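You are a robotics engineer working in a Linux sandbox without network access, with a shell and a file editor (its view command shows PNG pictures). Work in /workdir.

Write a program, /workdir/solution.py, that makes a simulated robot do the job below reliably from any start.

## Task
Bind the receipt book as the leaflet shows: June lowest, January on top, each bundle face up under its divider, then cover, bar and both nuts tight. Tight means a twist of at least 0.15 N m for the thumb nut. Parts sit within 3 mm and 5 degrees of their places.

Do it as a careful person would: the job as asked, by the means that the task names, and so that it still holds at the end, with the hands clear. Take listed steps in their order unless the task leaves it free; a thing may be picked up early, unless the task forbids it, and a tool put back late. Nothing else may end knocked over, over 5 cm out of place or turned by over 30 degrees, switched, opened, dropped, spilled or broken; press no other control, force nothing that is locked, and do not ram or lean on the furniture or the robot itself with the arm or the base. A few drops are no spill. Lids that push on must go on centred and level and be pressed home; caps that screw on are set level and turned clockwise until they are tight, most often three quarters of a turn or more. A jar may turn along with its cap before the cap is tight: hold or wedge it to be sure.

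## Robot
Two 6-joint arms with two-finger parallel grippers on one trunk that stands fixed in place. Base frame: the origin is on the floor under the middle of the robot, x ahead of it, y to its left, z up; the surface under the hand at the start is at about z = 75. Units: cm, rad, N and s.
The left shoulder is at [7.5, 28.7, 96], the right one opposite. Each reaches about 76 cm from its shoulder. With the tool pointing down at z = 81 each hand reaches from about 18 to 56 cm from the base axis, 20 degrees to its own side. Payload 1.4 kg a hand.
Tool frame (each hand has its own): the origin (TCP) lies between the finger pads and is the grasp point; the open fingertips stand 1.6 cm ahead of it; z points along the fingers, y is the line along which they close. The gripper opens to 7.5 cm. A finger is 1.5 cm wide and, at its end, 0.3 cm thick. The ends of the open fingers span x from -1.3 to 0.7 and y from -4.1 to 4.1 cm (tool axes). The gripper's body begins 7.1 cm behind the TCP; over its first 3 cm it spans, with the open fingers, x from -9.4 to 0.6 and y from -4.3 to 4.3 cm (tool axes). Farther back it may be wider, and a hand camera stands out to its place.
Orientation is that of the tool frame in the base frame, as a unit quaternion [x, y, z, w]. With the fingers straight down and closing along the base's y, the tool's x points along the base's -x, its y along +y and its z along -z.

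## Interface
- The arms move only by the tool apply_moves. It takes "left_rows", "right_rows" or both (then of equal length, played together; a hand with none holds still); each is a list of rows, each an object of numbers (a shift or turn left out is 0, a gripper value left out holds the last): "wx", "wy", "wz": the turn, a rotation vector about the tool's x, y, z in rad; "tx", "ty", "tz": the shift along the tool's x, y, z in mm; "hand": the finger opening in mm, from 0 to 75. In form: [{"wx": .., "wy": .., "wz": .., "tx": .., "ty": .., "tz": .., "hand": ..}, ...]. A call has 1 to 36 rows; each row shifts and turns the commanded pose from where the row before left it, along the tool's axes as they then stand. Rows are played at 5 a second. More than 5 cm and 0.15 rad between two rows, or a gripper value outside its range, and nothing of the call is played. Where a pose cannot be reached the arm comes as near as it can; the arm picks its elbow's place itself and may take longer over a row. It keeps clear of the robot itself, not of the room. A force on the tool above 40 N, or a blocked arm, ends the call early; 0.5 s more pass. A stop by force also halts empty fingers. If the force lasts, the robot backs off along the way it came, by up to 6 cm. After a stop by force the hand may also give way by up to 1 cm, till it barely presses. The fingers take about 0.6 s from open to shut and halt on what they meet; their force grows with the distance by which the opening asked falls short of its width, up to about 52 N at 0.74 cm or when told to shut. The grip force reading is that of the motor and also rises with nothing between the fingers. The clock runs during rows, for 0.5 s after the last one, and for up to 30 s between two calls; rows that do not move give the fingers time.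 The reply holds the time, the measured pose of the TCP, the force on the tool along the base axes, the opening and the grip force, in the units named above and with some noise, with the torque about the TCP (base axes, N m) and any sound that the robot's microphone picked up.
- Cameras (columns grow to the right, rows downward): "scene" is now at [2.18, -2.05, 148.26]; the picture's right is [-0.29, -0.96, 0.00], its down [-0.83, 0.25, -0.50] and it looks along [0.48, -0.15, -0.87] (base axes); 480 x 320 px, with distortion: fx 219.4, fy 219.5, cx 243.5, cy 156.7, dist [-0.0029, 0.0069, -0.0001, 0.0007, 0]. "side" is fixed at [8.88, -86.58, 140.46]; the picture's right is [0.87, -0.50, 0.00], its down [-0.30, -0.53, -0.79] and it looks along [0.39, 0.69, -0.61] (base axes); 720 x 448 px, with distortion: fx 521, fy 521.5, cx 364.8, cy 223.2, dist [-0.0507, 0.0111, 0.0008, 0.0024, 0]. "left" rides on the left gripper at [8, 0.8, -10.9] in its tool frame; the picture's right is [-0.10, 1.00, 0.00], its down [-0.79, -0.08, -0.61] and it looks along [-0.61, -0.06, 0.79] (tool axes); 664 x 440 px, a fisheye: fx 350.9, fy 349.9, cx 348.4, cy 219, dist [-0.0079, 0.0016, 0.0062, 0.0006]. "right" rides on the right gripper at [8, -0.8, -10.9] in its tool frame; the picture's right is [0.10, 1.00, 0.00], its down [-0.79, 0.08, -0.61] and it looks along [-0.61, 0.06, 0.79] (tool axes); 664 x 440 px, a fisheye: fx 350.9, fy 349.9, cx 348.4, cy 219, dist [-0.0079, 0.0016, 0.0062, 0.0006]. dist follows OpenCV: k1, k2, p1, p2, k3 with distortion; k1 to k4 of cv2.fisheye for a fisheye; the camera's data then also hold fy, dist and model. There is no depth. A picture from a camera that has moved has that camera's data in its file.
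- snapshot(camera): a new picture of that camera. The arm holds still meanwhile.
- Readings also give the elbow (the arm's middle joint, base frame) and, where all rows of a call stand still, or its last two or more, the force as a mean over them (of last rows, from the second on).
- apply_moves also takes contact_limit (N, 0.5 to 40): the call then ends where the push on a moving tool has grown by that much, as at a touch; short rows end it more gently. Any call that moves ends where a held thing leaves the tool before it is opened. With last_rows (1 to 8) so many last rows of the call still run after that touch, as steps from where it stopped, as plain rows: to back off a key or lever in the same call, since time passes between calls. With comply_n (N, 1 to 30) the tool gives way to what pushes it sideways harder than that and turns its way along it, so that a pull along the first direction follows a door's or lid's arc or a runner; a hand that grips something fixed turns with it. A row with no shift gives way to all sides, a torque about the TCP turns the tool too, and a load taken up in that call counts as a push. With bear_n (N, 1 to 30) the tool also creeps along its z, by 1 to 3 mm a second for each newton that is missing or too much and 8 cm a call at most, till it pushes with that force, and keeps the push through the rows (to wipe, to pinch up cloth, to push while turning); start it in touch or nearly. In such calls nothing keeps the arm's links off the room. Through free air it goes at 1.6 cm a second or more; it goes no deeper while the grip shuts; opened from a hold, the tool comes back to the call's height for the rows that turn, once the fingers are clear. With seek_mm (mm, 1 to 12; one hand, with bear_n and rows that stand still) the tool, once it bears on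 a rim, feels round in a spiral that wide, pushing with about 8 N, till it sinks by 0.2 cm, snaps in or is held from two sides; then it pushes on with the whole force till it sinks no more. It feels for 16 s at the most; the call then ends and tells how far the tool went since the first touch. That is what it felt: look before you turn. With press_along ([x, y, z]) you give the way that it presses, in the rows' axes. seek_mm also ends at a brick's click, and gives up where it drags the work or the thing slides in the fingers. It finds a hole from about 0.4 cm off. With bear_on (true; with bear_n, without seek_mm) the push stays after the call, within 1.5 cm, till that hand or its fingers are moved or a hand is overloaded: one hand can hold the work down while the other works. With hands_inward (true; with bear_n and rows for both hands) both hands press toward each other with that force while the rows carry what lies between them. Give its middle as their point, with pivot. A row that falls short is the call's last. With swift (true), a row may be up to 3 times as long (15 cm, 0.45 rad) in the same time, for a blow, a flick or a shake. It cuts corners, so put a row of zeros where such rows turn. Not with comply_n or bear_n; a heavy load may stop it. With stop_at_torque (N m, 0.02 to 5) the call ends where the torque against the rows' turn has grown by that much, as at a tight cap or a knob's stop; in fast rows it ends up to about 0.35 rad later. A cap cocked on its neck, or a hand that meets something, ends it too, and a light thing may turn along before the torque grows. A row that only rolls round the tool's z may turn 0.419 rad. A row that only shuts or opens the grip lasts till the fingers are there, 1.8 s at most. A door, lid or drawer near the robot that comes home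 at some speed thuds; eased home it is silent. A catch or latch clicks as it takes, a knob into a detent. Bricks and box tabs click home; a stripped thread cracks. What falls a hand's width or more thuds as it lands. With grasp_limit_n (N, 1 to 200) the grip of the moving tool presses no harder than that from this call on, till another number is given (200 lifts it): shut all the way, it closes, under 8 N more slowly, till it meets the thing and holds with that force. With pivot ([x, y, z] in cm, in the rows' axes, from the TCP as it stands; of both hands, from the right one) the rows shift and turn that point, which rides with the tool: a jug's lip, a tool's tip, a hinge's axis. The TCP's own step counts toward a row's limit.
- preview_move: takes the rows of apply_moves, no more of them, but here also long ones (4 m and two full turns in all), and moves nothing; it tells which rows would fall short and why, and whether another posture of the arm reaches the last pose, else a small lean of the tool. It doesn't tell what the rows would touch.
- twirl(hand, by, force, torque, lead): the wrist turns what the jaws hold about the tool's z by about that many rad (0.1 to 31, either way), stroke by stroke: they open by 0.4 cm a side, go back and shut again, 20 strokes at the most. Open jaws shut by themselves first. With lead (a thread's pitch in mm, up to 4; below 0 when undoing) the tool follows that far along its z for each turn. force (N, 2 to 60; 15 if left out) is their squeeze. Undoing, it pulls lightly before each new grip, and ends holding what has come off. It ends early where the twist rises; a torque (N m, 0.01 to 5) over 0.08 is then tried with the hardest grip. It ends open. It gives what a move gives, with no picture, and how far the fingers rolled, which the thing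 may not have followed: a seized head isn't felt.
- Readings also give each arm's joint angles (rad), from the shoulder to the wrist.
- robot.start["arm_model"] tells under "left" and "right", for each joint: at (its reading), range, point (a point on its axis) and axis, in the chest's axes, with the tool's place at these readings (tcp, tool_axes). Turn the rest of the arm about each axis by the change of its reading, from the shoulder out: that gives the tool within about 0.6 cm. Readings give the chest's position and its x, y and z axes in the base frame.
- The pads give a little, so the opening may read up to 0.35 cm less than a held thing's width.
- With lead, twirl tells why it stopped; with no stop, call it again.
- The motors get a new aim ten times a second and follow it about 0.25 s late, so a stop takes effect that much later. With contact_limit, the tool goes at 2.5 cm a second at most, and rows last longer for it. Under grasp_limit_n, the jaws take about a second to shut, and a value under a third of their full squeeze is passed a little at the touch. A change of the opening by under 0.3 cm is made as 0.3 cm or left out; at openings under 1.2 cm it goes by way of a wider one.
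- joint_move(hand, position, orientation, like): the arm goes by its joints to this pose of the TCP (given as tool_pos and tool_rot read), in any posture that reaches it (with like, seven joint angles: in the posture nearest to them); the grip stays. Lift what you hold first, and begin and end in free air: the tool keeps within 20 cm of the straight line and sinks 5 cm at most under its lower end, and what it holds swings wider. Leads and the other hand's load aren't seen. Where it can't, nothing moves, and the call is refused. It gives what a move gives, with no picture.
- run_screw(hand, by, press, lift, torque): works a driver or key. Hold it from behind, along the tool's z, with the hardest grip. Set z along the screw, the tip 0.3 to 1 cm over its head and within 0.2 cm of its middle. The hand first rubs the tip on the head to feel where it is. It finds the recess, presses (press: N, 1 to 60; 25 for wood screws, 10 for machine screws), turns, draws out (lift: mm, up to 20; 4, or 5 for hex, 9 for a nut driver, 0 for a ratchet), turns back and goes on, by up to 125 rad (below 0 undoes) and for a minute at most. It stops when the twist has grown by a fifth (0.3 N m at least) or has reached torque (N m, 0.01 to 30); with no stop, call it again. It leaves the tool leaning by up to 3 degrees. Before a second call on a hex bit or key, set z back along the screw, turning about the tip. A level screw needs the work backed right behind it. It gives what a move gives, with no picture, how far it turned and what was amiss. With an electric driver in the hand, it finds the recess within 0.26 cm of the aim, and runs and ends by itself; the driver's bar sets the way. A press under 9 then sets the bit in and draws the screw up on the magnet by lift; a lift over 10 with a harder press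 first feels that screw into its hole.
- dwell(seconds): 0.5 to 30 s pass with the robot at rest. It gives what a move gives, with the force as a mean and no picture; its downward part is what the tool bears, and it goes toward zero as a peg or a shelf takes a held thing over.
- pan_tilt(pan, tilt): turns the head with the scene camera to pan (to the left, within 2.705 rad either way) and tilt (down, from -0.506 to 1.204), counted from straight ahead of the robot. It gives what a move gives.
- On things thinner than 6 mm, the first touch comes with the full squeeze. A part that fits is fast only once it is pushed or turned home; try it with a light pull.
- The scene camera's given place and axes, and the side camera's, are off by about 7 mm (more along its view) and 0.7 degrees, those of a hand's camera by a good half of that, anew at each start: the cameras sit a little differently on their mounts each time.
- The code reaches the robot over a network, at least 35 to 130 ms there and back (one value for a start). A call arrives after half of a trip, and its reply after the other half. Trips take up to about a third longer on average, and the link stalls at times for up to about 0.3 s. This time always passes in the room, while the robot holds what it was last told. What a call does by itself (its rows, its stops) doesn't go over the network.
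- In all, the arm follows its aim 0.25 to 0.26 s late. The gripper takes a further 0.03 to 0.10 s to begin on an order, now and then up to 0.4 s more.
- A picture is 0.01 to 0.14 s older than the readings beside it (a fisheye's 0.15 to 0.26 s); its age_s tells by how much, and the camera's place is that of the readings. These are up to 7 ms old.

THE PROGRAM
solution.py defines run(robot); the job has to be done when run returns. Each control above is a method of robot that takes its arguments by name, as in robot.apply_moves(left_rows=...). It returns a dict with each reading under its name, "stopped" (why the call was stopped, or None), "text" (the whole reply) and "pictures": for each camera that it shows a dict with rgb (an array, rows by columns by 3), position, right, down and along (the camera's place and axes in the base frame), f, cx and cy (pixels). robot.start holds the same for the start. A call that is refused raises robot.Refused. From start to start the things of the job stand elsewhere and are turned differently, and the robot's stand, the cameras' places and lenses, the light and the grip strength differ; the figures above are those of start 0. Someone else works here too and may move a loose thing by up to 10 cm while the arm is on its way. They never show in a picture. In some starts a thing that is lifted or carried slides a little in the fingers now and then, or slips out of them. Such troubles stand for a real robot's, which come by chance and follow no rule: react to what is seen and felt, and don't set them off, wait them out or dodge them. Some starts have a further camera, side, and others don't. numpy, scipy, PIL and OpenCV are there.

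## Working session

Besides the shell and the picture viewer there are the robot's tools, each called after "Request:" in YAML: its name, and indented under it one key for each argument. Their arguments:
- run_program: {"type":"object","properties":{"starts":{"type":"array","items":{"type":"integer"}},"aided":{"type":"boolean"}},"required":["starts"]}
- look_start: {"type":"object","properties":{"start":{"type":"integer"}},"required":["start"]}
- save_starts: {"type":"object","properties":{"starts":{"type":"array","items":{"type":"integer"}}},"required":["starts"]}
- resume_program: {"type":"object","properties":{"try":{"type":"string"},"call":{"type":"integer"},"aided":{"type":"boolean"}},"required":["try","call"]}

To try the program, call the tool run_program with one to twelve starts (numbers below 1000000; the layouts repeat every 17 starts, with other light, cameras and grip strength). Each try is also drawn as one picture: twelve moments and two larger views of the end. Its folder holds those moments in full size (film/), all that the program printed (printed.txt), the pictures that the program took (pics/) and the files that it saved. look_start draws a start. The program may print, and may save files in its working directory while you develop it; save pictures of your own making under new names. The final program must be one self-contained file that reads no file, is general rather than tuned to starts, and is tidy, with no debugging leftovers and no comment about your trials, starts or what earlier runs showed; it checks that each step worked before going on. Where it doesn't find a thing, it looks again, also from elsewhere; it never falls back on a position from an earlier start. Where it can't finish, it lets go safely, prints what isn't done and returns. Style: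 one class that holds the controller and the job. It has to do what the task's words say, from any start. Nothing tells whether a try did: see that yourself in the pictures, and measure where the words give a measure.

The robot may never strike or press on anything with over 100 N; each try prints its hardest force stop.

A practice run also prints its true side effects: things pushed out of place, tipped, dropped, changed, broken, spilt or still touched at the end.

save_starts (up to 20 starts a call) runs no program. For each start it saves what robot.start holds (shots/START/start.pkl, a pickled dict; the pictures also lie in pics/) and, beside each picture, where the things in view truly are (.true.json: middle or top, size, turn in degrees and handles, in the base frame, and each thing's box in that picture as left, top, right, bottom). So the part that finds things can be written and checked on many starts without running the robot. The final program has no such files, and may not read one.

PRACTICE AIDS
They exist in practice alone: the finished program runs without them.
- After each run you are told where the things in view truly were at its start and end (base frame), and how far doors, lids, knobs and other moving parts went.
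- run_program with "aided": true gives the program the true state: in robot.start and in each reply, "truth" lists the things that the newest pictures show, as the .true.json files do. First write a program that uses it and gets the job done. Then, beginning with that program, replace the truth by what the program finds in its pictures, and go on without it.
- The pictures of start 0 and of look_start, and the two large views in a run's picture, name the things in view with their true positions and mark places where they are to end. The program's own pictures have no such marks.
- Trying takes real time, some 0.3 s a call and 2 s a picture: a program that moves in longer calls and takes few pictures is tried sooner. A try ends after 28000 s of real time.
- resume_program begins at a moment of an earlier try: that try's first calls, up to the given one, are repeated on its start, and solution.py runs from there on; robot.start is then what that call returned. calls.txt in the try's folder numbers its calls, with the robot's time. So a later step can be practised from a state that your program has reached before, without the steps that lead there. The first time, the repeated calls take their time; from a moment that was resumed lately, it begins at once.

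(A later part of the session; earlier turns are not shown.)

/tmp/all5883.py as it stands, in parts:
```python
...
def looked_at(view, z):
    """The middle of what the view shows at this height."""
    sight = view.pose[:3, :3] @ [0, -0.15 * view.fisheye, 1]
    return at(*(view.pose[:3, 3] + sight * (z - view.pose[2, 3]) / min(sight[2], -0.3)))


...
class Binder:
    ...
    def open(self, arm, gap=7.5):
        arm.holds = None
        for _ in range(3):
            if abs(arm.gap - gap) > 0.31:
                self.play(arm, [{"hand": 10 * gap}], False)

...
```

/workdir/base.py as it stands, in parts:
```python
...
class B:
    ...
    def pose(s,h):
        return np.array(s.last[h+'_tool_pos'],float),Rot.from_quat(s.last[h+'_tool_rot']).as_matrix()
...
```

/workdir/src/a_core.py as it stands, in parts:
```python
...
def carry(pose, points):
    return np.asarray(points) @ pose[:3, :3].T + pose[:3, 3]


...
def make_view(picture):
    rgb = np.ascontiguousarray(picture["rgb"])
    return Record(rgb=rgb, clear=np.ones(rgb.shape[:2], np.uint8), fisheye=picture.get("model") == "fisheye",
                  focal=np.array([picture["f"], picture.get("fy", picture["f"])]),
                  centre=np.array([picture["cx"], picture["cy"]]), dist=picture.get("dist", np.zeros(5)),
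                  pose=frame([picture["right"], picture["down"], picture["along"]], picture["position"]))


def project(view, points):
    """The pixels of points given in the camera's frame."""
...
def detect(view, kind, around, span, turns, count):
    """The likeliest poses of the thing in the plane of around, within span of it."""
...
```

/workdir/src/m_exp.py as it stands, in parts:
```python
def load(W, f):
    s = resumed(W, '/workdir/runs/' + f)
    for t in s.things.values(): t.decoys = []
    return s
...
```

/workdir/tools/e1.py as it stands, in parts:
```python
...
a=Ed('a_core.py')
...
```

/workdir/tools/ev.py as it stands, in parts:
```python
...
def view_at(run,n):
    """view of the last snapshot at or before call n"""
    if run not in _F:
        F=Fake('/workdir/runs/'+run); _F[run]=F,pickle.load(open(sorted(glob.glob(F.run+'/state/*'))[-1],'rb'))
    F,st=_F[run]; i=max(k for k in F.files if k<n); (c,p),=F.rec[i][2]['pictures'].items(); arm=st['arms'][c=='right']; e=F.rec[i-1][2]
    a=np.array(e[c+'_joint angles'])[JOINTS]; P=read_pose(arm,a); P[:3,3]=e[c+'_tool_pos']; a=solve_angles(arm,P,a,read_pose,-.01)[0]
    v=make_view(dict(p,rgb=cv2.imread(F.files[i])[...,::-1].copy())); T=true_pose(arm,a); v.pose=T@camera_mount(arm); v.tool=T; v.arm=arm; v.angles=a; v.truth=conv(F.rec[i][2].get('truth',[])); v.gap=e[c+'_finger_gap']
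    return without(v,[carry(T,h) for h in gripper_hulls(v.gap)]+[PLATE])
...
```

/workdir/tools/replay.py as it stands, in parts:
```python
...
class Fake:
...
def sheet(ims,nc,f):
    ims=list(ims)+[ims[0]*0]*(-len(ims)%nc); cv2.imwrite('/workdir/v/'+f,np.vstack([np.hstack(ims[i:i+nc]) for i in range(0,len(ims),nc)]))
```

```bash
cd /workdir && sed -n 301,600p src/a_core.py; cat src/dev.py src/hooks.py; cat build.sh
```

```text
        return nut_edges(eye)
    if kind == "posts":
        groups = []
        for x, y in POSTS:
            tip = np.array([x, y, POST_HEIGHT - POST_RADIUS])
            sight = (eye - tip) / norm(eye - tip)
            right = np.cross(UP, sight) / norm(sight[:2])
            plane = np.array([right, np.cross(sight, right), sight])
            cap = arc(0, 0, 0, POST_RADIUS, 0, np.pi, 8)
            a, b = tip + POST_RADIUS * right, tip - POST_RADIUS * right
            groups.append(("tip", np.vstack([np.c_[tip + cap[:, :3] @ plane, cap[:, 3:] @ plane],
                                             line(a - 1.2 * UP, a, 0.2), line(b, b - 1.2 * UP, 0.2)])))
            groups.append(("shank", np.vstack([line(a - 8 * UP, a - 1.4 * UP), line(b - 1.4 * UP, b - 8 * UP)])))
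        return groups
    if kind == "barred":
        cover, bar = edges("cover", UP), rectangle(-5.5, 3.5, 0.9, 2.7, SIZE["bar"][2])
        return cover[:3] + cover[-1:] + [("side", np.vstack(bar[1::2]))]
    box = corners(kind)
    (x0, y0, bottom), (x1, y1, _) = box.min(0), box.max(0)
    groups = [("side", side) for side in rectangle(x0, x1, y0, y1)]
    if kind != "sheet":
        groups += [("foot", foot[::2]) for foot in rectangle(x0, x1, y0, y1, bottom)
                   if np.cross(foot[0, 3:], UP) @ (eye - foot[0, :3]) * -bottom > 0.006 * eye @ eye]
    if kind != "board":
        groups += [("hole", arc(x, 0 if kind == "bar" else y, 0, HOLE_RADIUS, 0, -2 * np.pi)) for x, y in POSTS]
    if kind in LABELS:
        groups.append(("label", np.vstack(rectangle(*LABELS[kind]))))
    return groups


@lru_cache(None)
def print_on(name):
    """Spots on a part's face, and how bright its print makes them."""
    if name in LABELS:
        x, y = np.mgrid[-6.3:6.4:0.3, -2.6:(0.7 if name == "cover" else 2.7):0.3].reshape(2, -1)
        x0, x1, y0, y1 = LABELS[name]
        return np.c_[x, y, 0 * x], 1.0 * ((x0 < x) & (x < x1) & (y0 < y) & (y < y1))
    month, kind = name.split()
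    letters, ink = [LETTERS[letter] for letter in month[:3].upper()], np.zeros((140, 240), np.float32)
    total = sum(width for width, _ in letters)
    left = 1.2 - total / 2
    for width, strokes in letters:
        for stroke in strokes.split(","):
            path = np.array([[int(digit) for digit in point] for point in stroke.split()])
            path = path * [(width - 0.26) / 4, 0.105] + [left + 0.13, 0.28]
            cv2.polylines(ink, [np.int32(100 * path)], False, 1.0, 19)
        left += width
    middle, height = (5.25, 1.56) if kind == "bundle" else (0.0, min(1.9, 3.5 / total))
    down, right = np.mgrid[3:140:7, 1:240:7].reshape(2, -1)
    spots = np.c_[middle + height * (70 - down) / 100, -0.8 + height * (120 - right) / 100, 0 * down]
    white = kind == "divider" and month not in ("February", "March")
    return spots, cv2.GaussianBlur(ink, (0, 0), 5)[down, right] * (1 if white else -1)


def gripper_hulls(gap):
    """The fingers and the gripper's body as convex bodies in the tool's frame."""
    finger = np.array([(0.6, 0, 1.5), (-0.5, 0, 1.5), (0.6, 0.3, 1.5), (-1.7, 0, 0.2),
                       (-2.7, 0, -1.3), (0.7, 0, -1.3), (0.7, 0.7, -1.3)])
    root = np.r_[finger[4:], [(-6.5, 0, -7), (0.7, 0, -7), (0.7, 2.6, -5.1), (0.7, 2.6, -7)]]
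    body = np.array([(x, y, z) for x, z in ((0.7, -6.2), (-7.6, -6.2), (-9.4, -7.1), (-9.4, -16), (0.7, -16))
                     for y in (-5.0, 5.0)])
    return [(hull + [0, gap / 2, 0]) * [1, side, 1] for hull in (finger, root) for side in (1, -1)] + [body]


# ---------------------------------------------------------------- pictures

def make_view(picture):
    rgb = np.ascontiguousarray(picture["rgb"])
    return Record(rgb=rgb, clear=np.ones(rgb.shape[:2], np.uint8), fisheye=picture.get("model") == "fisheye",
                  focal=np.array([picture["f"], picture.get("fy", picture["f"])]),
                  centre=np.array([picture["cx"], picture["cy"]]), dist=picture.get("dist", np.zeros(5)),
                  pose=frame([picture["right"], picture["down"], picture["along"]], picture["position"]))


def project(view, points):
    """The pixels of points given in the camera's frame."""
    flat, depth, k = points[..., :2], points[..., 2], view.dist
    radius = norm(flat, axis=-1) + 1e-9
    if view.fisheye:
        angle = np.arctan2(radius, depth)
        bent = angle * np.polyval([k[3], k[2], k[1], k[0], 1], angle ** 2)
    else:
        slope = radius / np.maximum(depth, radius / 3)
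        bent = slope * np.polyval([k[1], k[0], 1], slope ** 2)
    return flat * (bent / radius)[..., None] * view.focal + view.centre


def sample(image, pixels, method=cv2.INTER_LINEAR):
    grid = np.asarray(pixels, np.float32)
    values = cv2.remap(image, grid.reshape(len(grid), -1, 2), None, method)
    return values.reshape(grid.shape[:-1] + image.shape[2:])


def without(view, hulls):
    """The view with all that lies behind these convex bodies (in the base frame) masked out."""
    rows, columns = view.clear.shape
    flat = (np.dstack(np.meshgrid(np.arange(0.5, columns, 2), np.arange(0.5, rows, 2))) - view.centre) / view.focal
    radius = norm(flat, axis=2) + 1e-9
    rays = np.dstack([flat, radius / np.tan(radius) if view.fisheye else np.ones_like(radius)])
    hidden = np.zeros(radius.shape, bool)
    for hull in hulls:
        walls = ConvexHull(np.r_[[[0, 0, 0]], carry(inv(view.pose), hull)]).equations
        walls = walls[abs(walls[:, 3]) < 1e-6, :3]
        if len(walls):
            hidden |= (rays @ walls.T < 0).all(2)
    hidden = cv2.resize(hidden.astype(np.uint8), view.clear.shape[::-1], interpolation=cv2.INTER_NEAREST)
    clear = view.clear * (1 - cv2.dilate(hidden, np.ones((7, 7))))
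    cv2.rectangle(clear, (0, 0), clear.shape[::-1], 0, 8)
    return Record(**{**vars(view), "clear": clear})


def values_at(view, pose, spots):
    pixels = project(view, carry(inv(view.pose) @ pose, spots))
    return sample(view.rgb, pixels).astype(float), sample(view.clear, pixels) > 0


def likeness(view, pose, name):
    """How well a face shows this part's print (up to 1; 0 if hidden), less a little for a wrong colour."""
    spots, bright = print_on(name)
    values, seen = values_at(view, pose, spots)
    grey, bright = values[seen].mean(1), bright[seen]
    printed = np.cov(grey, bright)[0, 1] / (bright.std() * np.hypot(grey.std(), 2) + 1e-6) if seen.mean() > 0.6 else 0.0
    margin = ((-6, -5, 5, 6), (-2, -1, 0)) if name == "cover" else ((-6, -5, *range(-3, 4), 5, 6), (1.4, 1.9, 2.4))
    values, seen = values_at(view, pose, list(product(*margin, [0])))
    if not seen.any():
        return printed
    colour, known = chroma(np.median(values[seen], 0)), chroma(COLOURS[name])
    paleness = np.clip(colour @ known / (known @ known), 0.4, 1.5)
    return printed - 2.0 * norm(colour - paleness * known)


def chroma(rgb):
    logs = np.log(np.asarray(rgb) + 10.0)
    return logs - logs.mean(-1, keepdims=True)


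def outline_scores(flat, clear, kind, turns, fine):
    """How well the thing's outline fits at each cell of a plan view, for each of the turns."""
    slope = (cv2.Sobel(flat, -1, 1, 0) + 1j * cv2.Sobel(flat, -1, 0, 1)) / 8
    energy = (abs(slope) ** 2).sum(2)
    field = (slope ** 2).sum(2) * clear / (energy + 20 + 0.3 * cv2.GaussianBlur(energy, (0, 0), 2))
    rim = int((SIZE[kind][0] / 2 + 1.8) * fine)
    for turn in turns:
        kernel = np.zeros((2 * rim + 1, 2 * rim + 1), complex)
        for name, group in edges(kind, UP):
            if name != "foot":
                cells = np.round(carry(at(yaw=turn), group[:, :3]) * fine).astype(int) + rim
                normal = (group[:, 4] - 1j * group[:, 3]) * np.exp(1j * turn)
                np.add.at(kernel, (cells[:, 1], cells[:, 0]), normal ** 2 / len(group) ** 0.7)
        kernel /= abs(kernel).sum()
        score = cv2.filter2D(field.real.copy(), -1, kernel.real) + cv2.filter2D(field.imag.copy(), -1, kernel.imag)
        yield turn, score / np.maximum(cv2.filter2D(clear, -1, abs(kernel)), 0.7)


def brass_scores(flat, clear, fine):
    """How much more brassy than its surroundings a spot of a nut's size is at each cell of a plan view."""
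    tint = chroma(flat) @ [0, 1, -1]
    spot, round_it = (cv2.GaussianBlur(tint * clear, (0, 0), size * fine)
                      / np.maximum(cv2.GaussianBlur(clear, (0, 0), size * fine), least)
                      for size, least in ((0.8, 0.95), (1.8, 0.2)))
    yield 0.0, 4 * (spot - round_it)


def detect(view, kind, around, span, turns, count):
    """The likeliest poses of the thing in the plane of around, within span of it."""
    fine, face = 6.0 if SIZE[kind][1] < 3 else 4.0, 0.6 if kind == "nut" else 0.0
    cells = int((span + SIZE[kind][0] / 2 + 1.8) * fine)
    steps = np.arange(-cells, cells + 1) / fine
    pixels = project(view, carry(inv(view.pose) @ around, np.dstack(np.meshgrid(steps, steps, [face]))))
    flat = cv2.GaussianBlur(sample(cv2.GaussianBlur(view.rgb, (0, 0), 1.0), pixels).astype(np.float32), (0, 0), 0.6)
    clear = cv2.erode(sample(view.clear, pixels), np.ones((3, 3))).astype(np.float32)
    scores = brass_scores(flat, clear, fine) if kind == "brass" else outline_scores(flat, clear, kind, turns, fine)
    best, best_turn = np.zeros(clear.shape), np.zeros(clear.shape)
    for turn, score in scores:
        best_turn[score > best], best = turn, np.maximum(best, score)
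    peaks = (best == cv2.dilate(best, np.ones((7, 7)))) & (best > 0.2)
    peaks &= np.maximum.outer(abs(steps), abs(steps)) <= span
    found = sorted(np.argwhere(peaks), key=lambda cell: -best[tuple(cell)])[:count]
    return [Record(pose=around @ at(steps[column], steps[row], 0, best_turn[row, column]), score=best[row, column])
            for row, column in found]


def fit(view, shape, pose, spread, radii=(6, 3, 2), prior=None):
    """Draws a pose onto the edges in the picture, held to the prior by spread (in its own axes).

    The result tells which share of each group of edges was seen and matched, and holds the
    picture's evidence alone as a linear term for the calibration.
    """
    image = cv2.GaussianBlur(view.rgb.astype(np.float32), (0, 0), 0.7)
    prior = inv(view.pose) @ (pose if prior is None else prior)
    relative, bloom = inv(view.pose) @ pose, 0.0
    groups = edges(shape, inv(relative)[:3, 3]) if isinstance(shape, str) else shape
    model = np.vstack([group for _, group in groups])
    member = np.concatenate([[k] * len(group) for k, (_, group) in enumerate(groups)])
    points, stiffness = model[:, :3], 1 / np.r_[spread, 0.3]
    nudges = pose_of(1e-4 * np.eye(7, 6, -1))
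    for radius in radii:
        pixels = project(view, carry(relative, points))
        along = project(view, carry(relative, points + 0.01 * model[:, 3:])) - pixels
        along /= norm(along, axis=1)[:, None] + 1e-12
        normal, offsets = along[:, ::-1] * [-1, 1], np.arange(-radius - 1, radius + 1.1, 0.5)
        rays = pixels[:, None] + offsets[:, None] * normal[:, None]
        seen = sample(view.clear, pixels) > 0
        profile = sum(sample(image, rays + k * along[:, None], cv2.INTER_CUBIC) for k in (-1, 0, 1)) / 3
        contrast = norm(profile[:, 2:] - profile[:, :-2], axis=2)
        before, here, after = contrast[:, :-2], contrast[:, 1:-1], contrast[:, 2:]
        peak = (here >= before) & (here > after) & (here > 4) & (sample(view.clear, rays[:, 2:-2]) > 0)
        places = offsets[2:-2] + 0.25 * (before - after) / np.minimum(before - 2 * here + after, -1e-6) * peak
        merit = peak * seen[:, None] * here / (here + 8) * np.sqrt(here / (here.max(1, keepdims=True) + 1e-6))
        for width in radius * np.array([0.8, 0.5, 0.35, 0.3]):
            moved = relative @ nudges
            shifts = ((project(view, points @ moved[:, :3, :3].swapaxes(1, 2) + moved[:, None, :3, 3]) - pixels)
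                      * normal).sum(2)
            gaps = shifts[0, :, None] + bloom - places
            weights = merit / (1 + (gaps / width) ** 2) ** 2
            chosen = np.arange(len(points)), weights.argmax(1)
            rows = np.c_[(shifts[1:] - shifts[0]).T / 1e-4, np.ones(len(points)), gaps[chosen]]
            rows *= (np.sqrt(weights[chosen]) / max(0.8, width))[:, None]
            drift = np.r_[vector_of(inv(prior) @ relative), bloom]
            system = np.r_[rows, np.c_[np.diag(stiffness), stiffness * drift]]
            step = -np.linalg.lstsq(system[:, :7], system[:, 7], rcond=None)[0]
            relative, bloom = relative @ pose_of(step[:6]), bloom + step[6]
    sideways = norm(sample(image, rays[:, 2:-2][chosen] + along) - sample(image, rays[:, 2:-2][chosen] - along), axis=1)
    matched = seen & (merit[chosen] > 0.2) & (abs(gaps[chosen]) < 0.9) & (sideways < 1.2 * here[chosen])
    shares = [(name, seen[member == k].mean(), matched[member == k].mean()) for k, (name, _) in enumerate(groups)]
    counted = np.array([share[1:] for share in shares if share[0] not in ("foot", "shank")])
    system[:, 7] += system[:, :7] @ step
    evidence = np.linalg.qr(np.r_[system[:-7], system[-1:]][:, [6, 0, 1, 2, 3, 4, 5, 7]], mode="r")[1:7, 1:]
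    return Record(pose=view.pose @ relative, relative=relative, evidence=evidence, shares=shares, shape=shape,
                  seen=counted[:, 0].mean(), quality=counted[:, 1].sum() / max(counted[:, 0].sum(), 1.0),
                  worst=min([hit / shown for shown, hit in counted if shown > 0.4], default=0.0),
                  strain=norm(stiffness[:6] * drift[:6]), bloom=bloom, pixels=pixels, matched=matched, vis=seen,
                  doubt=np.sqrt(np.diag(inv(system[:, :7].T @ system[:, :7])))[:6])


def grip_for(kind, lean, shift=0.0, yaw=0.0):
    """The tool's pose, in the thing's frame, that takes it by its edges."""
    depth = {"bundle": 0.8, "nut": 0.5}.get(kind, SIZE[kind][2] + 0.4)
    return at(yaw=yaw) @ tool_at(shift, 0, -depth, lean=lean) @ at(z=-FINGERTIP)


def pinch(lean):
    """The tool's pose that holds a fallen nut, whose middle is at the origin, with the very fingertips."""
    return tool_at(z=0.1, lean=lean) @ at(z=0.45 - FINGERTIP)


def opening_for(kind):
    return min(7.5, SIZE[kind][1] + 1.8)


def facing(arm, kind, pose):
    """The pose; that of an upright nut, which may be held from any side, is turned to suit the arm."""
    return at(*pose[:3, 3], bearing(arm, pose)) if kind == "nut" and tilt_of(pose) < 0.1 else pose


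def on_posts(thing, underside):
    """A thing's pose in the book's frame with its holes round the posts."""
    x, y = {"bar": POSTS.mean(0), "near nut": POSTS[0], "far nut": POSTS[1]}.get(thing.name, (0, 0))
    return at(x, y, underside + SIZE[thing.kind][2])


def clear_of_posts(tool):
    """Whether the gripper's body stays above the posts' tips; the tool is given in the book's frame."""
    tips = carry(inv(tool), np.c_[POSTS, [POST_HEIGHT] * 2])
    return ((tips[:, 0] > 1.4) | (tips[:, 2] > -5.9)).all()


def clear_of_book(tool, room=0.7, gap=7.5):
    """Whether the open hand and its camera stay off the book; the tool is given in the book's frame."""
    hulls = gripper_hulls(gap) + [np.array(list(product((5, 11), (-3, 3), (-8.5, -13))))]
    points = carry(tool, [(a + b) / 2 for hull in hulls for a, b in product(hull, hull)])
    return (abs(points - [-0.6, 0, 0]) > np.add([7.5, 3.3, POST_HEIGHT + 0.5], room)).any(1).all()


def in_the_way(spot, kind, thing):
    """Whether the thing lies where a part of this kind would come to lie on the spot."""
    if thing.pose is None:
        return False
    outline = carry(inv(spot) @ thing.pose, corners(thing.kind))[:, :2]
    room = np.array(SIZE[kind][:2]) / 2 + 1.2
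    return ((outline.min(0) < room) & (outline.max(0) > -room)).all()


# ======================= development wrapper =======================
import pickle, os, sys, traceback, time
np.set_printoptions(linewidth=200, suppress=True, precision=2)
COL = dict(purple='June', blue='May', green='April', yellow='March', orange='February', pink='January')
def conv(ts):
    out = {}
    for t in ts:
        n = t['name']; k = [k for k in ('bundle', 'divider', 'cover', 'bar', 'board', 'nut') if k in n]
        if not k or 'centre' not in t: continue
        k = k[0]; name = (COL[n.split()[0]] + ' ' + k) if k in ('bundle', 'divider') else k
        P = at(t['centre'][0], t['centre'][1], 75.7 if k == 'board' else t['foot_top_z'][1], np.radians(t.get('yaw', -90) + 90))
        out[name] = P @ at(0.6 if k == 'divider' else 0.55) if k in ('divider', 'board') else P @ at(z=-.6 * (k == 'nut'))
    return out
LOG = None; EV = []
def log(*a):
    global LOG
    if LOG is None: LOG = open('log.txt', 'w')
    print('[%d %.0f]' % (W.n, W.t), *a, file=LOG, flush=True)
class Wrap:
    def __init__(s, r):
        s.r = r; s.start = r.start; s.Refused = r.Refused; s.n = 0; s.t = 0; s.rec = []; s.truth = conv(r.start.get('truth', [])); s.last = r.start
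    def __getattr__(s, k):
        f = getattr(s.r, k)
        def call(**kw):
            if s.t > 2700: raise SystemError('watchdog')
            d = f(**kw); s.n += 1; s.t = d.get('time_s', s.t); s.truth.update(conv(d.get('truth', [])))
            e = {a: b for a, b in d.items() if a not in ('pictures', 'text') and (a != 'truth' or k == 'snapshot')}
            if k != 'apply_moves' or d['stopped']: e['text'] = d['text'][:1500]
            e['pictures'] = {c: {a: b for a, b in p.items() if a != 'rgb'} for c, p in d.get('pictures', {}).items()}
            s.rec.append((k, kw, e))
            if 'left_tool_pos' in d: s.last = d
            odd = [(a, d[a]) for a in d if a not in s.start and a not in ('truth', 'every row is in reach', 'taken') and 'mean' not in a and 'allow a turn' not in a]
            if d.get('stopped') or odd: log('  !', k, d.get('stopped'), str(odd)[:300])
            return d
        return call
def err(name, P):
    if name not in W.truth: return ''
    v = vector_of(inv(W.truth[name]) @ P); return 'err ' + show(v)
def show(v):
    v = vector_of(v) if np.ndim(v) == 2 else v
    return '%.1f,%.1f,%.1fmm %.1f,%.1f,%.1fdeg' % (*(v[:3] * 10), *np.degrees(v[3:]))
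def hook(name, after=None, before=None):
    f = getattr(Binder, name)
    def g(s, *a, **k):
        if before: before(s, *a, **k)
        r = f(s, *a, **k)
        if after: after(s, r, *a, **k)
        return r
    setattr(Binder, name, g)
def checkpoint(s, tag):
    os.makedirs('state', exist_ok=True)
    pickle.dump({k: v for k, v in vars(s).items() if k not in ('robot', 'views')}, open('state/%04d_%s.pkl' % (W.n, tag.replace(' ', '_')), 'wb'))
def surveyed(s, r):
    for a in s.arms: log(a.side, 'errors/spread', (a.errors - ERROR_MEAN) / ERROR_SPREAD)
    log('missing', [n for n in ORDER if n not in s.things])
    if 'board' in W.truth:
        G = W.truth['board'] @ inv(s.things['board'].pose)
        log('gauge', err('board', s.things['board'].pose), 'wrong', [(n, err(n, G @ t.pose)) for n, t in s.things.items() if n in W.truth and t.pose is not None and apart(G @ t.pose, W.truth[n]) > .4])
    checkpoint(s, 'survey')
hook('survey', surveyed)
def resumed(W, f):
    b = Binder.__new__(Binder); vars(b).update(pickle.load(open(f, 'rb'))); b.robot = W; return b
def run(robot):
    global W
    W = Wrap(robot)
    try:
        main(W)
    except Exception:
        log(traceback.format_exc()); print(traceback.format_exc().splitlines()[-1])
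    pickle.dump(EV, open('ev.pkl', 'wb'))
    pickle.dump(({k: ({c: {a: b for a, b in p.items() if a != 'rgb'} for c, p in v.items()} if k == 'pictures' else v) for k, v in robot.start.items()}, W.rec), open('rec.pkl', 'wb'))
def _book(s, r, arm, view):
    if r:
        f, p = s.dbg; log('   book', arm.side, 'top q %.2f w %.2f posts q %.2f w %.2f' % (f.quality, f.worst, p.quality, p.worst), 'top-in-book', show(inv(p.pose) @ f.pose), '|', show(p.pose))
        EV.append(dict(ev='book', n=W.n, pose=view.pose, book=p.pose, top=f.pose, tool=s.tool(arm), gap=arm.gap, side=arm.side, stack=[t.name for t in s.stack], truth=dict(W.truth)))
    else: log('   book NOT SEEN')
hook('see_book', _book)
hook('inspect', lambda s, r, arm, t, *g: log('   inspect', r, show(inv(s.was) @ t.pose), *(('q %.2f tilt %.0f z %.2f' % (s.dbg.quality, np.degrees(tilt_of(t.pose)), t.pose[2, 3]), rawnut()) if r and t.kind == 'nut' else ())), lambda s, arm, t, *g: setattr(s, 'was', t.pose))
hook('shut', lambda s, r, arm, f: log('   shut', arm.gap, W.last[arm.side + '_grasp_force']))
hook('pick', None, lambda s, arm, t, g: setattr(s, 'g0', g))
def rawnut(): return [(q['centre'], q['yaw'], q['tilt']) for q in W.rec[-1][2].get('truth', []) if 'nut' in q['name']]
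def _held(s, view, arm, *a, **k):
    log('   held', show(s.g0 @ inv(arm.grip)), 'gap', arm.gap, 'q %.2f w %.2f' % (s.dbg.quality, s.dbg.worst))
    EV.append(dict(ev='held', n=W.n, pose=view.pose, name=arm.holds.name, tool=s.tool(arm), grip=arm.grip, g0=s.g0, gap=arm.gap, side=arm.side, truth=dict(W.truth)))
hook('look_at_held', _held)
hook('search', lambda s, r, t, *a: log('   searched', t.name, show(t.pose)))
hook('add', None, lambda s, n: checkpoint(s, n))
def _note(s, arm, tag, x=0, y=0):
    t = arm.holds; seat = on_posts(t, POST_HEIGHT)
    est = inv(s.things['board'].pose @ seat) @ s.tool(arm) @ inv(arm.grip); tr = ''
    if tag == 'hover' and W.truth:
        v = s.look(arm); k = 'nut' if t.kind == 'nut' else t.name
        if k in W.truth: tr = 'true ' + show(inv(W.truth['board'] @ seat) @ W.truth[k])
        EV.append(dict(ev='hover', n=W.n, pose=v.pose, name=t.name, tool=s.tool(arm), grip=arm.grip, gap=arm.gap, side=arm.side, est=est, truth=dict(W.truth)))
    else: EV.append(dict(ev=tag, n=W.n, name=t.name, est=est))
    log('   ' + tag, '(%.2f %.2f)' % (x, y), show(est), 'F', arm.force, tr)
Binder.note = _note
def _note2(s, arm, nut, grip, tag):
    raw = ''
    s.count = getattr(s, 'count', 0) + (tag == 'turned')
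    if tag == 'turned' and W.truth and (s.count % 3 == 1 or W.last.get('stopped') or s.done[-1:] == ['near nut']):
        W.snapshot(camera=arm.side)
        raw = [(q['centre'], q['yaw'], q['tilt']) for q in W.rec[-1][2].get('truth', []) if 'nut' in q['name'] or 'bar' in q['name']]
    log('   ' + tag, show(inv(nut.pose) @ s.tool(arm) @ inv(grip)), arm.force, arm.torque, arm.gap, raw)
Binder.note2 = _note2
hook('tighten', None, lambda s, n, **k: checkpoint(s, 'tighten'))
#!/bin/bash
# build.sh final | build.sh main_file
cd /workdir/src
if [ "$1" = final ]; then cat a_core.py b_map.py c_job.py d_job.py > ../solution.py; else cat a_core.py b_map.py c_job.py d_job.py dev.py hooks.py $1 > ../solution.py; fi
python -m py_compile ../solution.py && wc -l ../solution.py
```

View /workdir/runs/018_start34/pics/938_left.png

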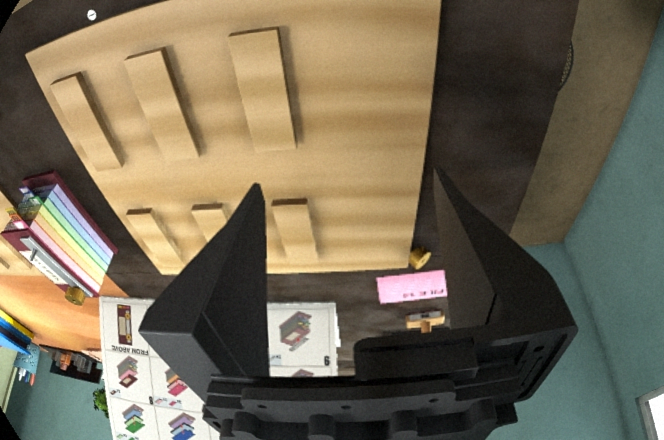

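```bash
cd /workdir && cat tools/x6.py; grep -n "searched\|TROUBLE" runs/018_start*/log.txt | cut -c1-170; nproc
```

```text
from ev import *
import time
ims=[]
def crop(v,f,P):
    c=project(v,carry(inv(v.pose),[P[:3,3]]))[0]; r=40
    im=draw(v,[f] if f else [],2); im=cv2.copyMakeBorder(im,200,200,200,200,0); x,y=np.int32(c*2)+200
    return im[y-2*r:y+2*r,x-2*r:x+2*r].copy()
for run in ('014_start1','014_start2','014_start24','015_start25','015_start19','015_start3','015_start17','015_start30'):
    ns=[n for n,l in lines(run,'searched .* nut')]+{'014_start2':[738,741,747,768,779],'015_start3':[995,1020]}.get(run,[])
    for n in ns:
        v=view_at(run,n); t=time.time(); out=[]
        for g in detect(v,'brass',looked_at(v,76.8),20,[0.],5):
            if g.score<.55: continue
            f=locate_nut([v],g.pose); out.append('%.2f:'%g.score+('q%.2f t%.0f z%.1f'%(f.quality,np.degrees(tilt_of(f.pose)),f.pose[2,3]) if f else '-'))
            im=crop(v,f and f.fits[0],g.pose); cv2.putText(im,'%d %s'%(n,out[-1][5:15]),(2,14),0,.45,(255,255,0),1); ims.append(im)
        print(run,n,out,'%.1fs'%(time.time()-t))
sheet(ims,9,'a.png')
runs/018_start34/log.txt:10:[71 110] TROUBLE the right hand was stopped: stopped in row 5 (right hand): the held thing left the tool; the commanded pose is now the measur
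runs/018_start34/log.txt:11:[78 122]    searched June bundle 412.2,92.6,775.3mm -0.6,0.3,-4.0deg
runs/018_start34/log.txt:147:[610 743]    searched cover 572.2,-506.9,770.7mm -0.1,-0.5,-0.6deg
runs/018_start34/log.txt:157:[643 782]    searched bar 407.0,-504.7,768.0mm 0.3,-1.4,-0.5deg
runs/018_start34/log.txt:167:[679 829]    searched far nut 455.9,261.4,766.7mm 0.0,0.0,0.0deg
runs/018_start34/log.txt:260:[881 1275]    searched near nut 633.3,298.9,768.9mm -28.2,30.4,82.2deg
runs/018_start35/log.txt:136:[562 648]    searched bar 378.3,-557.9,769.2mm 2.3,-1.6,-0.6deg
runs/018_start35/log.txt:146:[606 701]    searched far nut 411.7,196.4,768.1mm 0.0,0.0,0.0deg
runs/018_start35/log.txt:227:[801 1116]    searched near nut 511.7,193.4,766.9mm 0.0,0.0,0.0deg
runs/018_start38/log.txt:111:[467 562] TROUBLE the left hand was stopped: stopped in row 5 (left hand): the held thing left the tool; the commanded pose is now the measur
runs/018_start38/log.txt:112:[473 568]    searched January bundle 455.5,142.0,776.3mm -0.6,0.1,1.0deg
runs/018_start38/log.txt:133:[549 655]    searched cover 450.4,-450.2,771.1mm -0.4,0.2,-0.1deg
runs/018_start38/log.txt:138:[560 672] TROUBLE the right hand was stopped: stopped in row 5 (right hand): the held thing left the tool; the commanded pose is now the meas
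runs/018_start38/log.txt:139:[566 677]    searched cover 450.3,-448.6,770.7mm -0.6,-0.4,0.2deg
runs/018_start38/log.txt:150:[606 726]    searched bar 284.9,-450.3,770.1mm -0.9,-1.0,0.0deg
runs/018_start38/log.txt:160:[642 770]    searched far nut 423.4,307.8,767.0mm 0.0,0.0,0.0deg
runs/018_start38/log.txt:233:[802 1153]    searched near nut 322.8,306.2,768.0mm 0.0,0.0,0.0deg
runs/018_start39/log.txt:118:[498 590]    searched cover 490.1,-548.6,770.1mm -0.4,-0.3,0.1deg
runs/018_start39/log.txt:128:[539 638]    searched bar 323.1,-548.8,774.9mm 9.1,2.1,-0.1deg
runs/018_start39/log.txt:138:[583 690]    searched far nut 450.1,210.4,767.0mm 0.0,0.0,0.0deg
runs/018_start39/log.txt:143:[599 716] TROUBLE the left hand was stopped: stopped in row 11 (left hand): the held thing left the tool; the commanded pose is now the measu
runs/018_start39/log.txt:144:[606 728]    searched far nut 398.6,86.4,769.2mm -42.2,83.3,41.8deg
runs/018_start39/log.txt:225:[819 1180]    searched near nut 349.4,210.7,767.4mm 0.0,0.0,0.0deg
runs/018_start41/log.txt:132:[521 651]    searched bar 237.0,-402.3,771.5mm 2.1,0.4,-0.3deg
runs/018_start41/log.txt:142:[565 707]    searched far nut 271.3,354.1,768.4mm 0.0,0.0,0.0deg
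runs/018_start41/log.txt:237:[756 1158]    searched near nut 466.6,351.6,767.7mm 0.0,0.0,0.0deg
runs/018_start42/log.txt:127:[532 664]    searched cover 453.0,-348.0,769.9mm -0.7,-0.4,-0.0deg
runs/018_start42/log.txt:137:[565 703]    searched bar 286.3,-348.1,769.5mm 1.5,-2.5,0.3deg
runs/018_start42/log.txt:152:[625 781]    searched far nut 323.9,424.2,768.5mm 0.0,0.0,0.0deg
runs/018_start42/log.txt:231:[798 1185]    searched near nut 503.2,435.0,767.9mm 0.0,0.0,0.0deg
runs/018_start43/log.txt:128:[527 633]    searched cover 452.8,-402.7,771.1mm -0.7,0.0,-0.2deg
runs/018_start43/log.txt:138:[560 672]    searched bar 286.9,-402.2,772.9mm 2.8,0.3,-0.0deg
runs/018_start43/log.txt:148:[600 721]    searched far nut 420.3,349.1,768.0mm 0.0,0.0,0.0deg
runs/018_start43/log.txt:221:[760 1106]    searched near nut 320.2,351.3,768.1mm 0.0,0.0,0.0deg
runs/018_start46/log.txt:131:[557 692]    searched cover 503.1,-462.8,770.6mm -0.8,-0.5,-1.2deg
runs/018_start46/log.txt:141:[590 732]    searched bar 336.6,-459.2,770.6mm 1.6,-1.7,-0.9deg
runs/018_start46/log.txt:151:[634 786]    searched far nut 572.9,302.8,770.2mm 0.0,0.0,0.0deg
runs/018_start46/log.txt:156:[649 809] TROUBLE the left hand was stopped: stopped in row 5 (left hand): the held thing left the tool; the commanded pose is now the measur
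runs/018_start46/log.txt:157:[655 815]    searched far nut 573.0,302.2,768.4mm 0.0,0.0,0.0deg
runs/018_start46/log.txt:233:[831 1227]    searched near nut 474.3,306.8,767.6mm 0.0,0.0,0.0deg
runs/018_start47/log.txt:143:[593 701]    searched bar 338.4,-403.8,772.3mm 3.4,0.2,-0.0deg
runs/018_start47/log.txt:148:[605 722] TROUBLE the right hand was stopped: stopped in row 5 (right hand): the held thing left the tool; the commanded pose is now the meas
runs/018_start47/log.txt:149:[611 728]    searched bar 337.7,-400.6,769.1mm -3.1,-2.2,0.4deg
runs/018_start47/log.txt:160:[658 788]    searched far nut 484.2,357.6,767.7mm 0.0,0.0,0.0deg
runs/018_start47/log.txt:239:[840 1191]    searched near nut 573.7,350.9,768.2mm 0.0,0.0,0.0deg
runs/018_start48/log.txt:125:[508 630]    searched cover 518.3,-396.3,771.2mm 0.0,-0.3,0.8deg
runs/018_start48/log.txt:135:[541 669]    searched bar 353.3,-398.9,769.1mm 2.8,-2.2,1.2deg
runs/018_start48/log.txt:145:[577 714]    searched far nut 366.7,366.2,767.4mm 0.0,0.0,0.0deg
runs/018_start48/log.txt:234:[761 1142]    searched near nut 467.0,362.6,766.8mm 0.0,0.0,0.0deg
runs/018_start49/log.txt:133:[547 654]    searched cover 438.2,-504.0,769.9mm -0.5,-0.3,-0.0deg
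runs/018_start49/log.txt:143:[580 695]    searched bar 270.7,-503.4,777.1mm 3.4,3.6,0.1deg
runs/018_start49/log.txt:155:[619 743]    searched far nut 297.1,246.0,767.9mm 0.0,0.0,0.0deg
runs/018_start49/log.txt:240:[813 1171]    searched near nut 485.4,261.3,768.1mm 0.0,0.0,0.0deg
runs/018_start50/log.txt:120:[486 601] TROUBLE the right hand was stopped: stopped in row 5 (right hand): the held thing left the tool; the commanded pose is now the meas
runs/018_start50/log.txt:121:[492 607]    searched January divider 340.6,-180.2,768.7mm -0.4,-0.2,-0.0deg
runs/018_start50/log.txt:141:[559 683]    searched bar 339.8,-348.1,777.8mm 10.5,3.5,-0.3deg
runs/018_start50/log.txt:151:[595 729]    searched far nut 361.6,405.1,768.3mm 0.0,0.0,0.0deg
runs/018_start50/log.txt:230:[760 1106]    searched near nut 555.6,419.8,768.1mm 0.0,0.0,0.0deg
2
```

```bash
cd /workdir/tools && cat > x7.py <<'E'
from ev import *
run='018_start34'
F=Fake('/workdir/runs/'+run)
for i,(k,kw,e) in enumerate(F.rec):
    if k=='snapshot':
        t=[(q['name'],q['centre'],q['yaw'],q['tilt']) for q in e.get('truth',[]) if 'nut' in q['name']]
        if t and (i<60 or i>870 or i%7==0): print(i,t)
print([(q['name'],q.get('centre'),q.get('size')) for q in F.rec[880][2]['truth']])
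v=view_at(run,881)
print(v.pose[:3,3])
for g in detect(v,'brass',looked_at(v,76.8),20,[0.],5):
    print(g.score,g.pose[:3,3])
im=cv2.resize(v.rgb[220:300,380:460],None,fx=8,fy=8,interpolation=cv2.INTER_CUBIC); cv2.imwrite('/workdir/v/a.png',im[...,::-1])
E
python x7.py
```

```text
3 [('thumb nut', [43.2, 26.5, 76.6], -93.0, 0)]
6 [('thumb nut', [43.2, 26.5, 76.6], -93.0, 0)]
9 [('thumb nut', [43.2, 26.5, 76.6], -93.0, 0)]
12 [('thumb nut', [43.2, 26.5, 76.6], -93.0, 0)]
15 [('thumb nut', [43.2, 26.5, 76.6], -93.0, 0)]
18 [('thumb nut', [43.2, 26.5, 76.6], -93.0, 0)]
21 [('thumb nut', [43.2, 26.5, 76.6], -93.0, 0)]
24 [('thumb nut', [43.2, 26.5, 76.6], -93.0, 0)]
27 [('thumb nut', [43.2, 26.5, 76.6], -93.0, 0)]
31 [('thumb nut', [43.2, 26.5, 76.6], -93.0, 0)]
34 [('thumb nut', [43.2, 26.5, 76.6], -93.0, 0)]
37 [('thumb nut', [43.2, 26.5, 76.6], -93.0, 0)]
40 [('thumb nut', [43.2, 26.5, 76.6], -93.0, 0)]
43 [('thumb nut', [43.2, 26.5, 76.6], -93.0, 0)]
46 [('thumb nut', [43.2, 26.5, 76.6], -93.0, 0)]
49 [('thumb nut', [43.2, 26.5, 76.6], -93.0, 0)]
52 [('thumb nut', [43.2, 26.5, 76.6], -93.0, 0)]
55 [('thumb nut', [43.2, 26.5, 76.6], -93.0, 0)]
59 [('thumb nut', [43.2, 26.5, 76.6], -93.0, 0)]
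77 [('thumb nut', [43.2, 26.5, 76.6], -93.0, 0)]
84 [('thumb nut', [43.2, 26.5, 76.6], -93.0, 0)]
168 [('thumb nut', [43.2, 26.5, 76.6], -93.0, 0)]
196 [('thumb nut', [43.2, 26.5, 76.6], -93.0, 0)]
266 [('thumb nut', [43.2, 26.5, 76.6], -93.0, 0)]
315 [('thumb nut', [43.2, 26.5, 76.6], -93.0, 0)]
329 [('thumb nut', [43.2, 26.5, 76.6], -93.0, 0)]
343 [('thumb nut', [43.2, 26.5, 76.6], -93.0, 0)]
490 [('thumb nut', [43.2, 26.5, 76.6], -93.0, 0)]
504 [('thumb nut', [43.2, 26.5, 76.6], -93.0, 0)]
525 [('thumb nut', [43.2, 26.5, 76.6], -93.0, 0)]
595 [('thumb nut', [43.2, 26.5, 76.6], -93.0, 0)]
609 [('thumb nut', [43.2, 26.5, 76.6], -93.0, 0)]
623 [('thumb nut', [43.2, 26.5, 76.6], -93.0, 0)]
735 [('thumb nut', [55.1, -10.2, 84.3], -149.0, 0)]
742 [('thumb nut', [55.1, -10.2, 84.2], 92.0, 0)]
833 [('thumb nut', [55.1, -9.9, 83.8], -13.0, 0)]
873 [('thumb nut', [55.1, -9.9, 83.8], -149.0, 0)]
880 [('thumb nut', [55.1, -9.9, 83.8], -149.0, 0)]
[('posted back board', [50.6, -11.6, 79.7], [6.6, 15.0, 9.3]), ('purple receipt bundle', [51.2, -11.6, 76.2], [5.8, 13.2, 0.9]), ('purple divider', [50.5, -11.6, 76.8], [5.8, 14.4, 0.2]), ('blue receipt bundle', [51.1, -11.6, 77.3], [5.8, 13.2, 0.9]), ('blue divider', [50.5, -11.7, 77.8], [5.8, 14.4, 0.2]), ('green receipt bundle', [51.1, -11.5, 78.4], [5.8, 13.2, 0.9]), ('green divider', [50.5, -11.5, 78.9], [5.8, 14.4, 0.2]), ('yellow receipt bundle', [51.0, -11.6, 79.4], [5.8, 13.2, 0.9]), ('yellow divider', [50.5, -11.7, 80.0], [5.8, 14.4, 0.2]), ('orange receipt bundle', [51.1, -11.6, 80.5], [5.8, 13.2, 0.9]), ('orange divider', [50.4, -11.6, 81.1], [5.8, 14.4, 0.2]), ('pink receipt bundle', [51.0, -11.5, 81.6], [5.8, 13.2, 0.9]), ('pink divider', [50.5, -11.6, 82.2], [5.8, 14.4, 0.2]), ('book cover', [51.1, -11.6, 82.4], [6.0, 13.6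, 0.4]), ('press bar', [51.1, -9.8, 82.8], [1.8, 12.0, 0.4]), ('thumb nut', [55.1, -9.9, 83.8], [2.5, 2.4, 1.6])]
[30.24 24.57 98.57]
0.9483988773991576 [63.07 29.69 76.8 ]
0.21882296081968544 [37.74 29.19 76.8 ]
0.2182359564902383 [64.57 25.86 76.8 ]
0.20137401543616762 [42.24 28.69 76.8 ]
```

View /workdir/v/a.png

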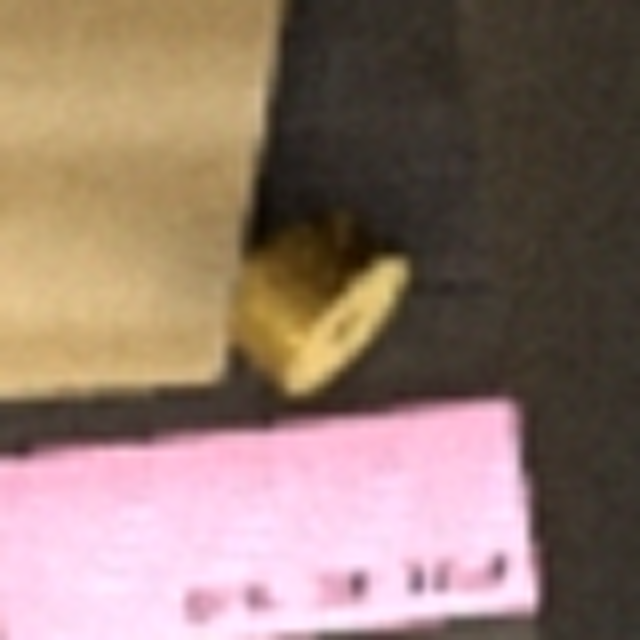

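```bash
cd /workdir/tools && cat > x7.py <<'E'
from ev import *
run='018_start34'
F=Fake('/workdir/runs/'+run)
ims=[]
for i in sorted(F.files):
    try: v=view_at(run,i+1)
    except Exception as e: continue
    c=project(v,carry(inv(v.pose),[[62.5,27.5,76.5]]))[0]
    d=carry(inv(v.pose),[[62.5,27.5,76.5]])[0]
    if d[2]>0 and 10<c[0]<654 and 10<c[1]<430 and v.clear[int(c[1]),int(c[0])] and norm(d)<60:
        im=cv2.copyMakeBorder(v.rgb[...,::-1],100,100,100,100,0); x,y=np.int32(c)+100
        im=cv2.resize(im[y-40:y+40,x-40:x+40],None,fx=1.5,fy=1.5,interpolation=cv2.INTER_CUBIC); cv2.putText(im,'%d %s'%(i+1,v.arm.side[0]),(2,14),0,.45,(255,255,0),1); ims.append(im)
print(len(ims))
sheet(ims[:77] if len(ims)<78 else [ims[int(k)] for k in np.linspace(0,len(ims)-1,77)],11,'a.png')
E
python x7.py
```

```text
40
```

View /workdir/v/a.png

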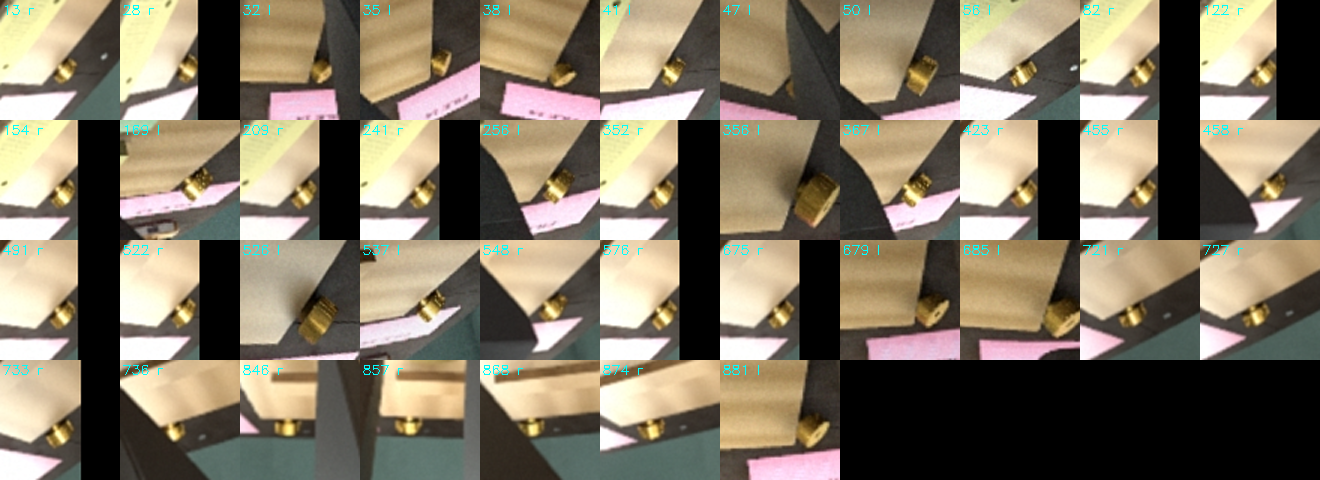

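```bash
cd /workdir/tools && ls ../runs/018_start34/pics | head -12; cat > x7.py <<'E'
from ev import *
ims=[]
def crop(v,P,tag,r=25):
    c=project(v,carry(inv(v.pose),[P]))[0]
    if not(0<c[0]<v.rgb.shape[1] and 0<c[1]<v.rgb.shape[0]): return
    im=cv2.copyMakeBorder(v.rgb[...,::-1],100,100,100,100,0); x,y=np.int32(c)+100
    im=cv2.resize(im[y-r:y+r,x-r:x+r],(200,200),interpolation=cv2.INTER_CUBIC); cv2.putText(im,tag,(2,14),0,.45,(255,255,0),1); ims.append(im)
F=Fake('/workdir/runs/018_start34')
for c,p in F.start['pictures'].items():
    if 'rgb' in p: crop(make_view(p),[62.5,27.5,76.5],'34 '+c)
for s in (0,17):
    st=pickle.load(open('/workdir/shots/%d/start.pkl'%s,'rb'))
    for c,p in st['pictures'].items(): crop(make_view(p),[62.5,27.5,76.5],'%d '%s+c)
sheet(ims,6,'a.png')
for i,(k,kw,e) in enumerate(F.rec):
    if k=='snapshot' and 620<i<720:
        print(i,[(q['name'],q['centre'],q['yaw'],q['tilt']) for q in e.get('truth',[]) if 'nut' in q['name']])
E
python x7.py; sed -n 165,175p ../runs/018_start34/log.txt | cut -c1-200
```

```text
000_left.json
000_left.png
000_right.json
000_right.png
000_scene.json
000_scene.png
000_side.json
000_side.png
004_right.json
004_right.png
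008_right.json
008_right.png
623 [('thumb nut', [43.2, 26.5, 76.6], -93.0, 0)]
629 [('thumb nut', [43.2, 26.5, 76.6], -93.0, 0)]
633 [('thumb nut', [43.2, 26.5, 76.6], -93.0, 0)]
639 [('thumb nut', [43.2, 26.5, 76.6], -93.0, 0)]
642 [('thumb nut', [43.2, 26.5, 76.6], -93.0, 0)]
645 [('thumb nut', [43.2, 26.5, 76.6], -93.0, 0)]
657 [('thumb nut', [43.2, 26.5, 76.6], -93.0, 0)]
663 [('thumb nut', [43.2, 26.5, 76.6], -93.0, 0)]
667 [('thumb nut', [43.2, 26.5, 76.6], -93.0, 0)]
674 [('thumb nut', [43.2, 26.5, 76.6], -93.0, 0)]
678 [('thumb nut', [43.2, 26.5, 76.6], -93.0, 0)]
681 [('thumb nut', [43.2, 26.5, 76.6], -93.0, 0)]
684 [('thumb nut', [43.2, 26.5, 76.6], -93.0, 0)]
705 [('thumb nut', [35.2, -12.3, 75.8], -140.0, 0)]
708 [('thumb nut', [35.2, -12.3, 75.8], -140.0, 0)]
[668 815]    threaded -0.69 posts q 0.90 -0.8,-1.1,-0.1mm 0.0,-0.0,-0.2deg
[675 823]    book right top q 0.75 w 0.48 posts q 0.00 w 0.00 top-in-book -0.6,-0.0,70.6mm -0.1,-0.4,0.0deg | 531.6,-123.9,757.5mm 0.0,0.0,-0.1deg
[679 829]    searched far nut 455.9,261.4,766.7mm 0.0,0.0,0.0deg
[679 829] == far nut left lean 16 relay
[685 842]    inspect True 0.6,0.8,0.1mm 0.0,0.0,0.1deg q 0.81 tilt 0 z 76.68 [([43.2, 26.5, 76.6], -93.0, 0)]
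[693 853]    shut 2.45 14.3
[702 867] == far nut right lean 20 
[709 880]    inspect True -0.6,-2.8,1.4mm 0.0,0.0,-0.5deg q 0.96 tilt 0 z 76.14 [([35.2, -12.3, 75.8], -140.0, 0)]
[717 892]    shut 2.42 12.0
[721 897]    held 1.9,0.6,1.4mm -0.0,0.0,0.0deg gap 2.42 q 0.87 w 0.75
[721 897]    tip q 0.81 -0.7,-0.4,-0.0mm 0.0,-0.0,-0.0deg
```

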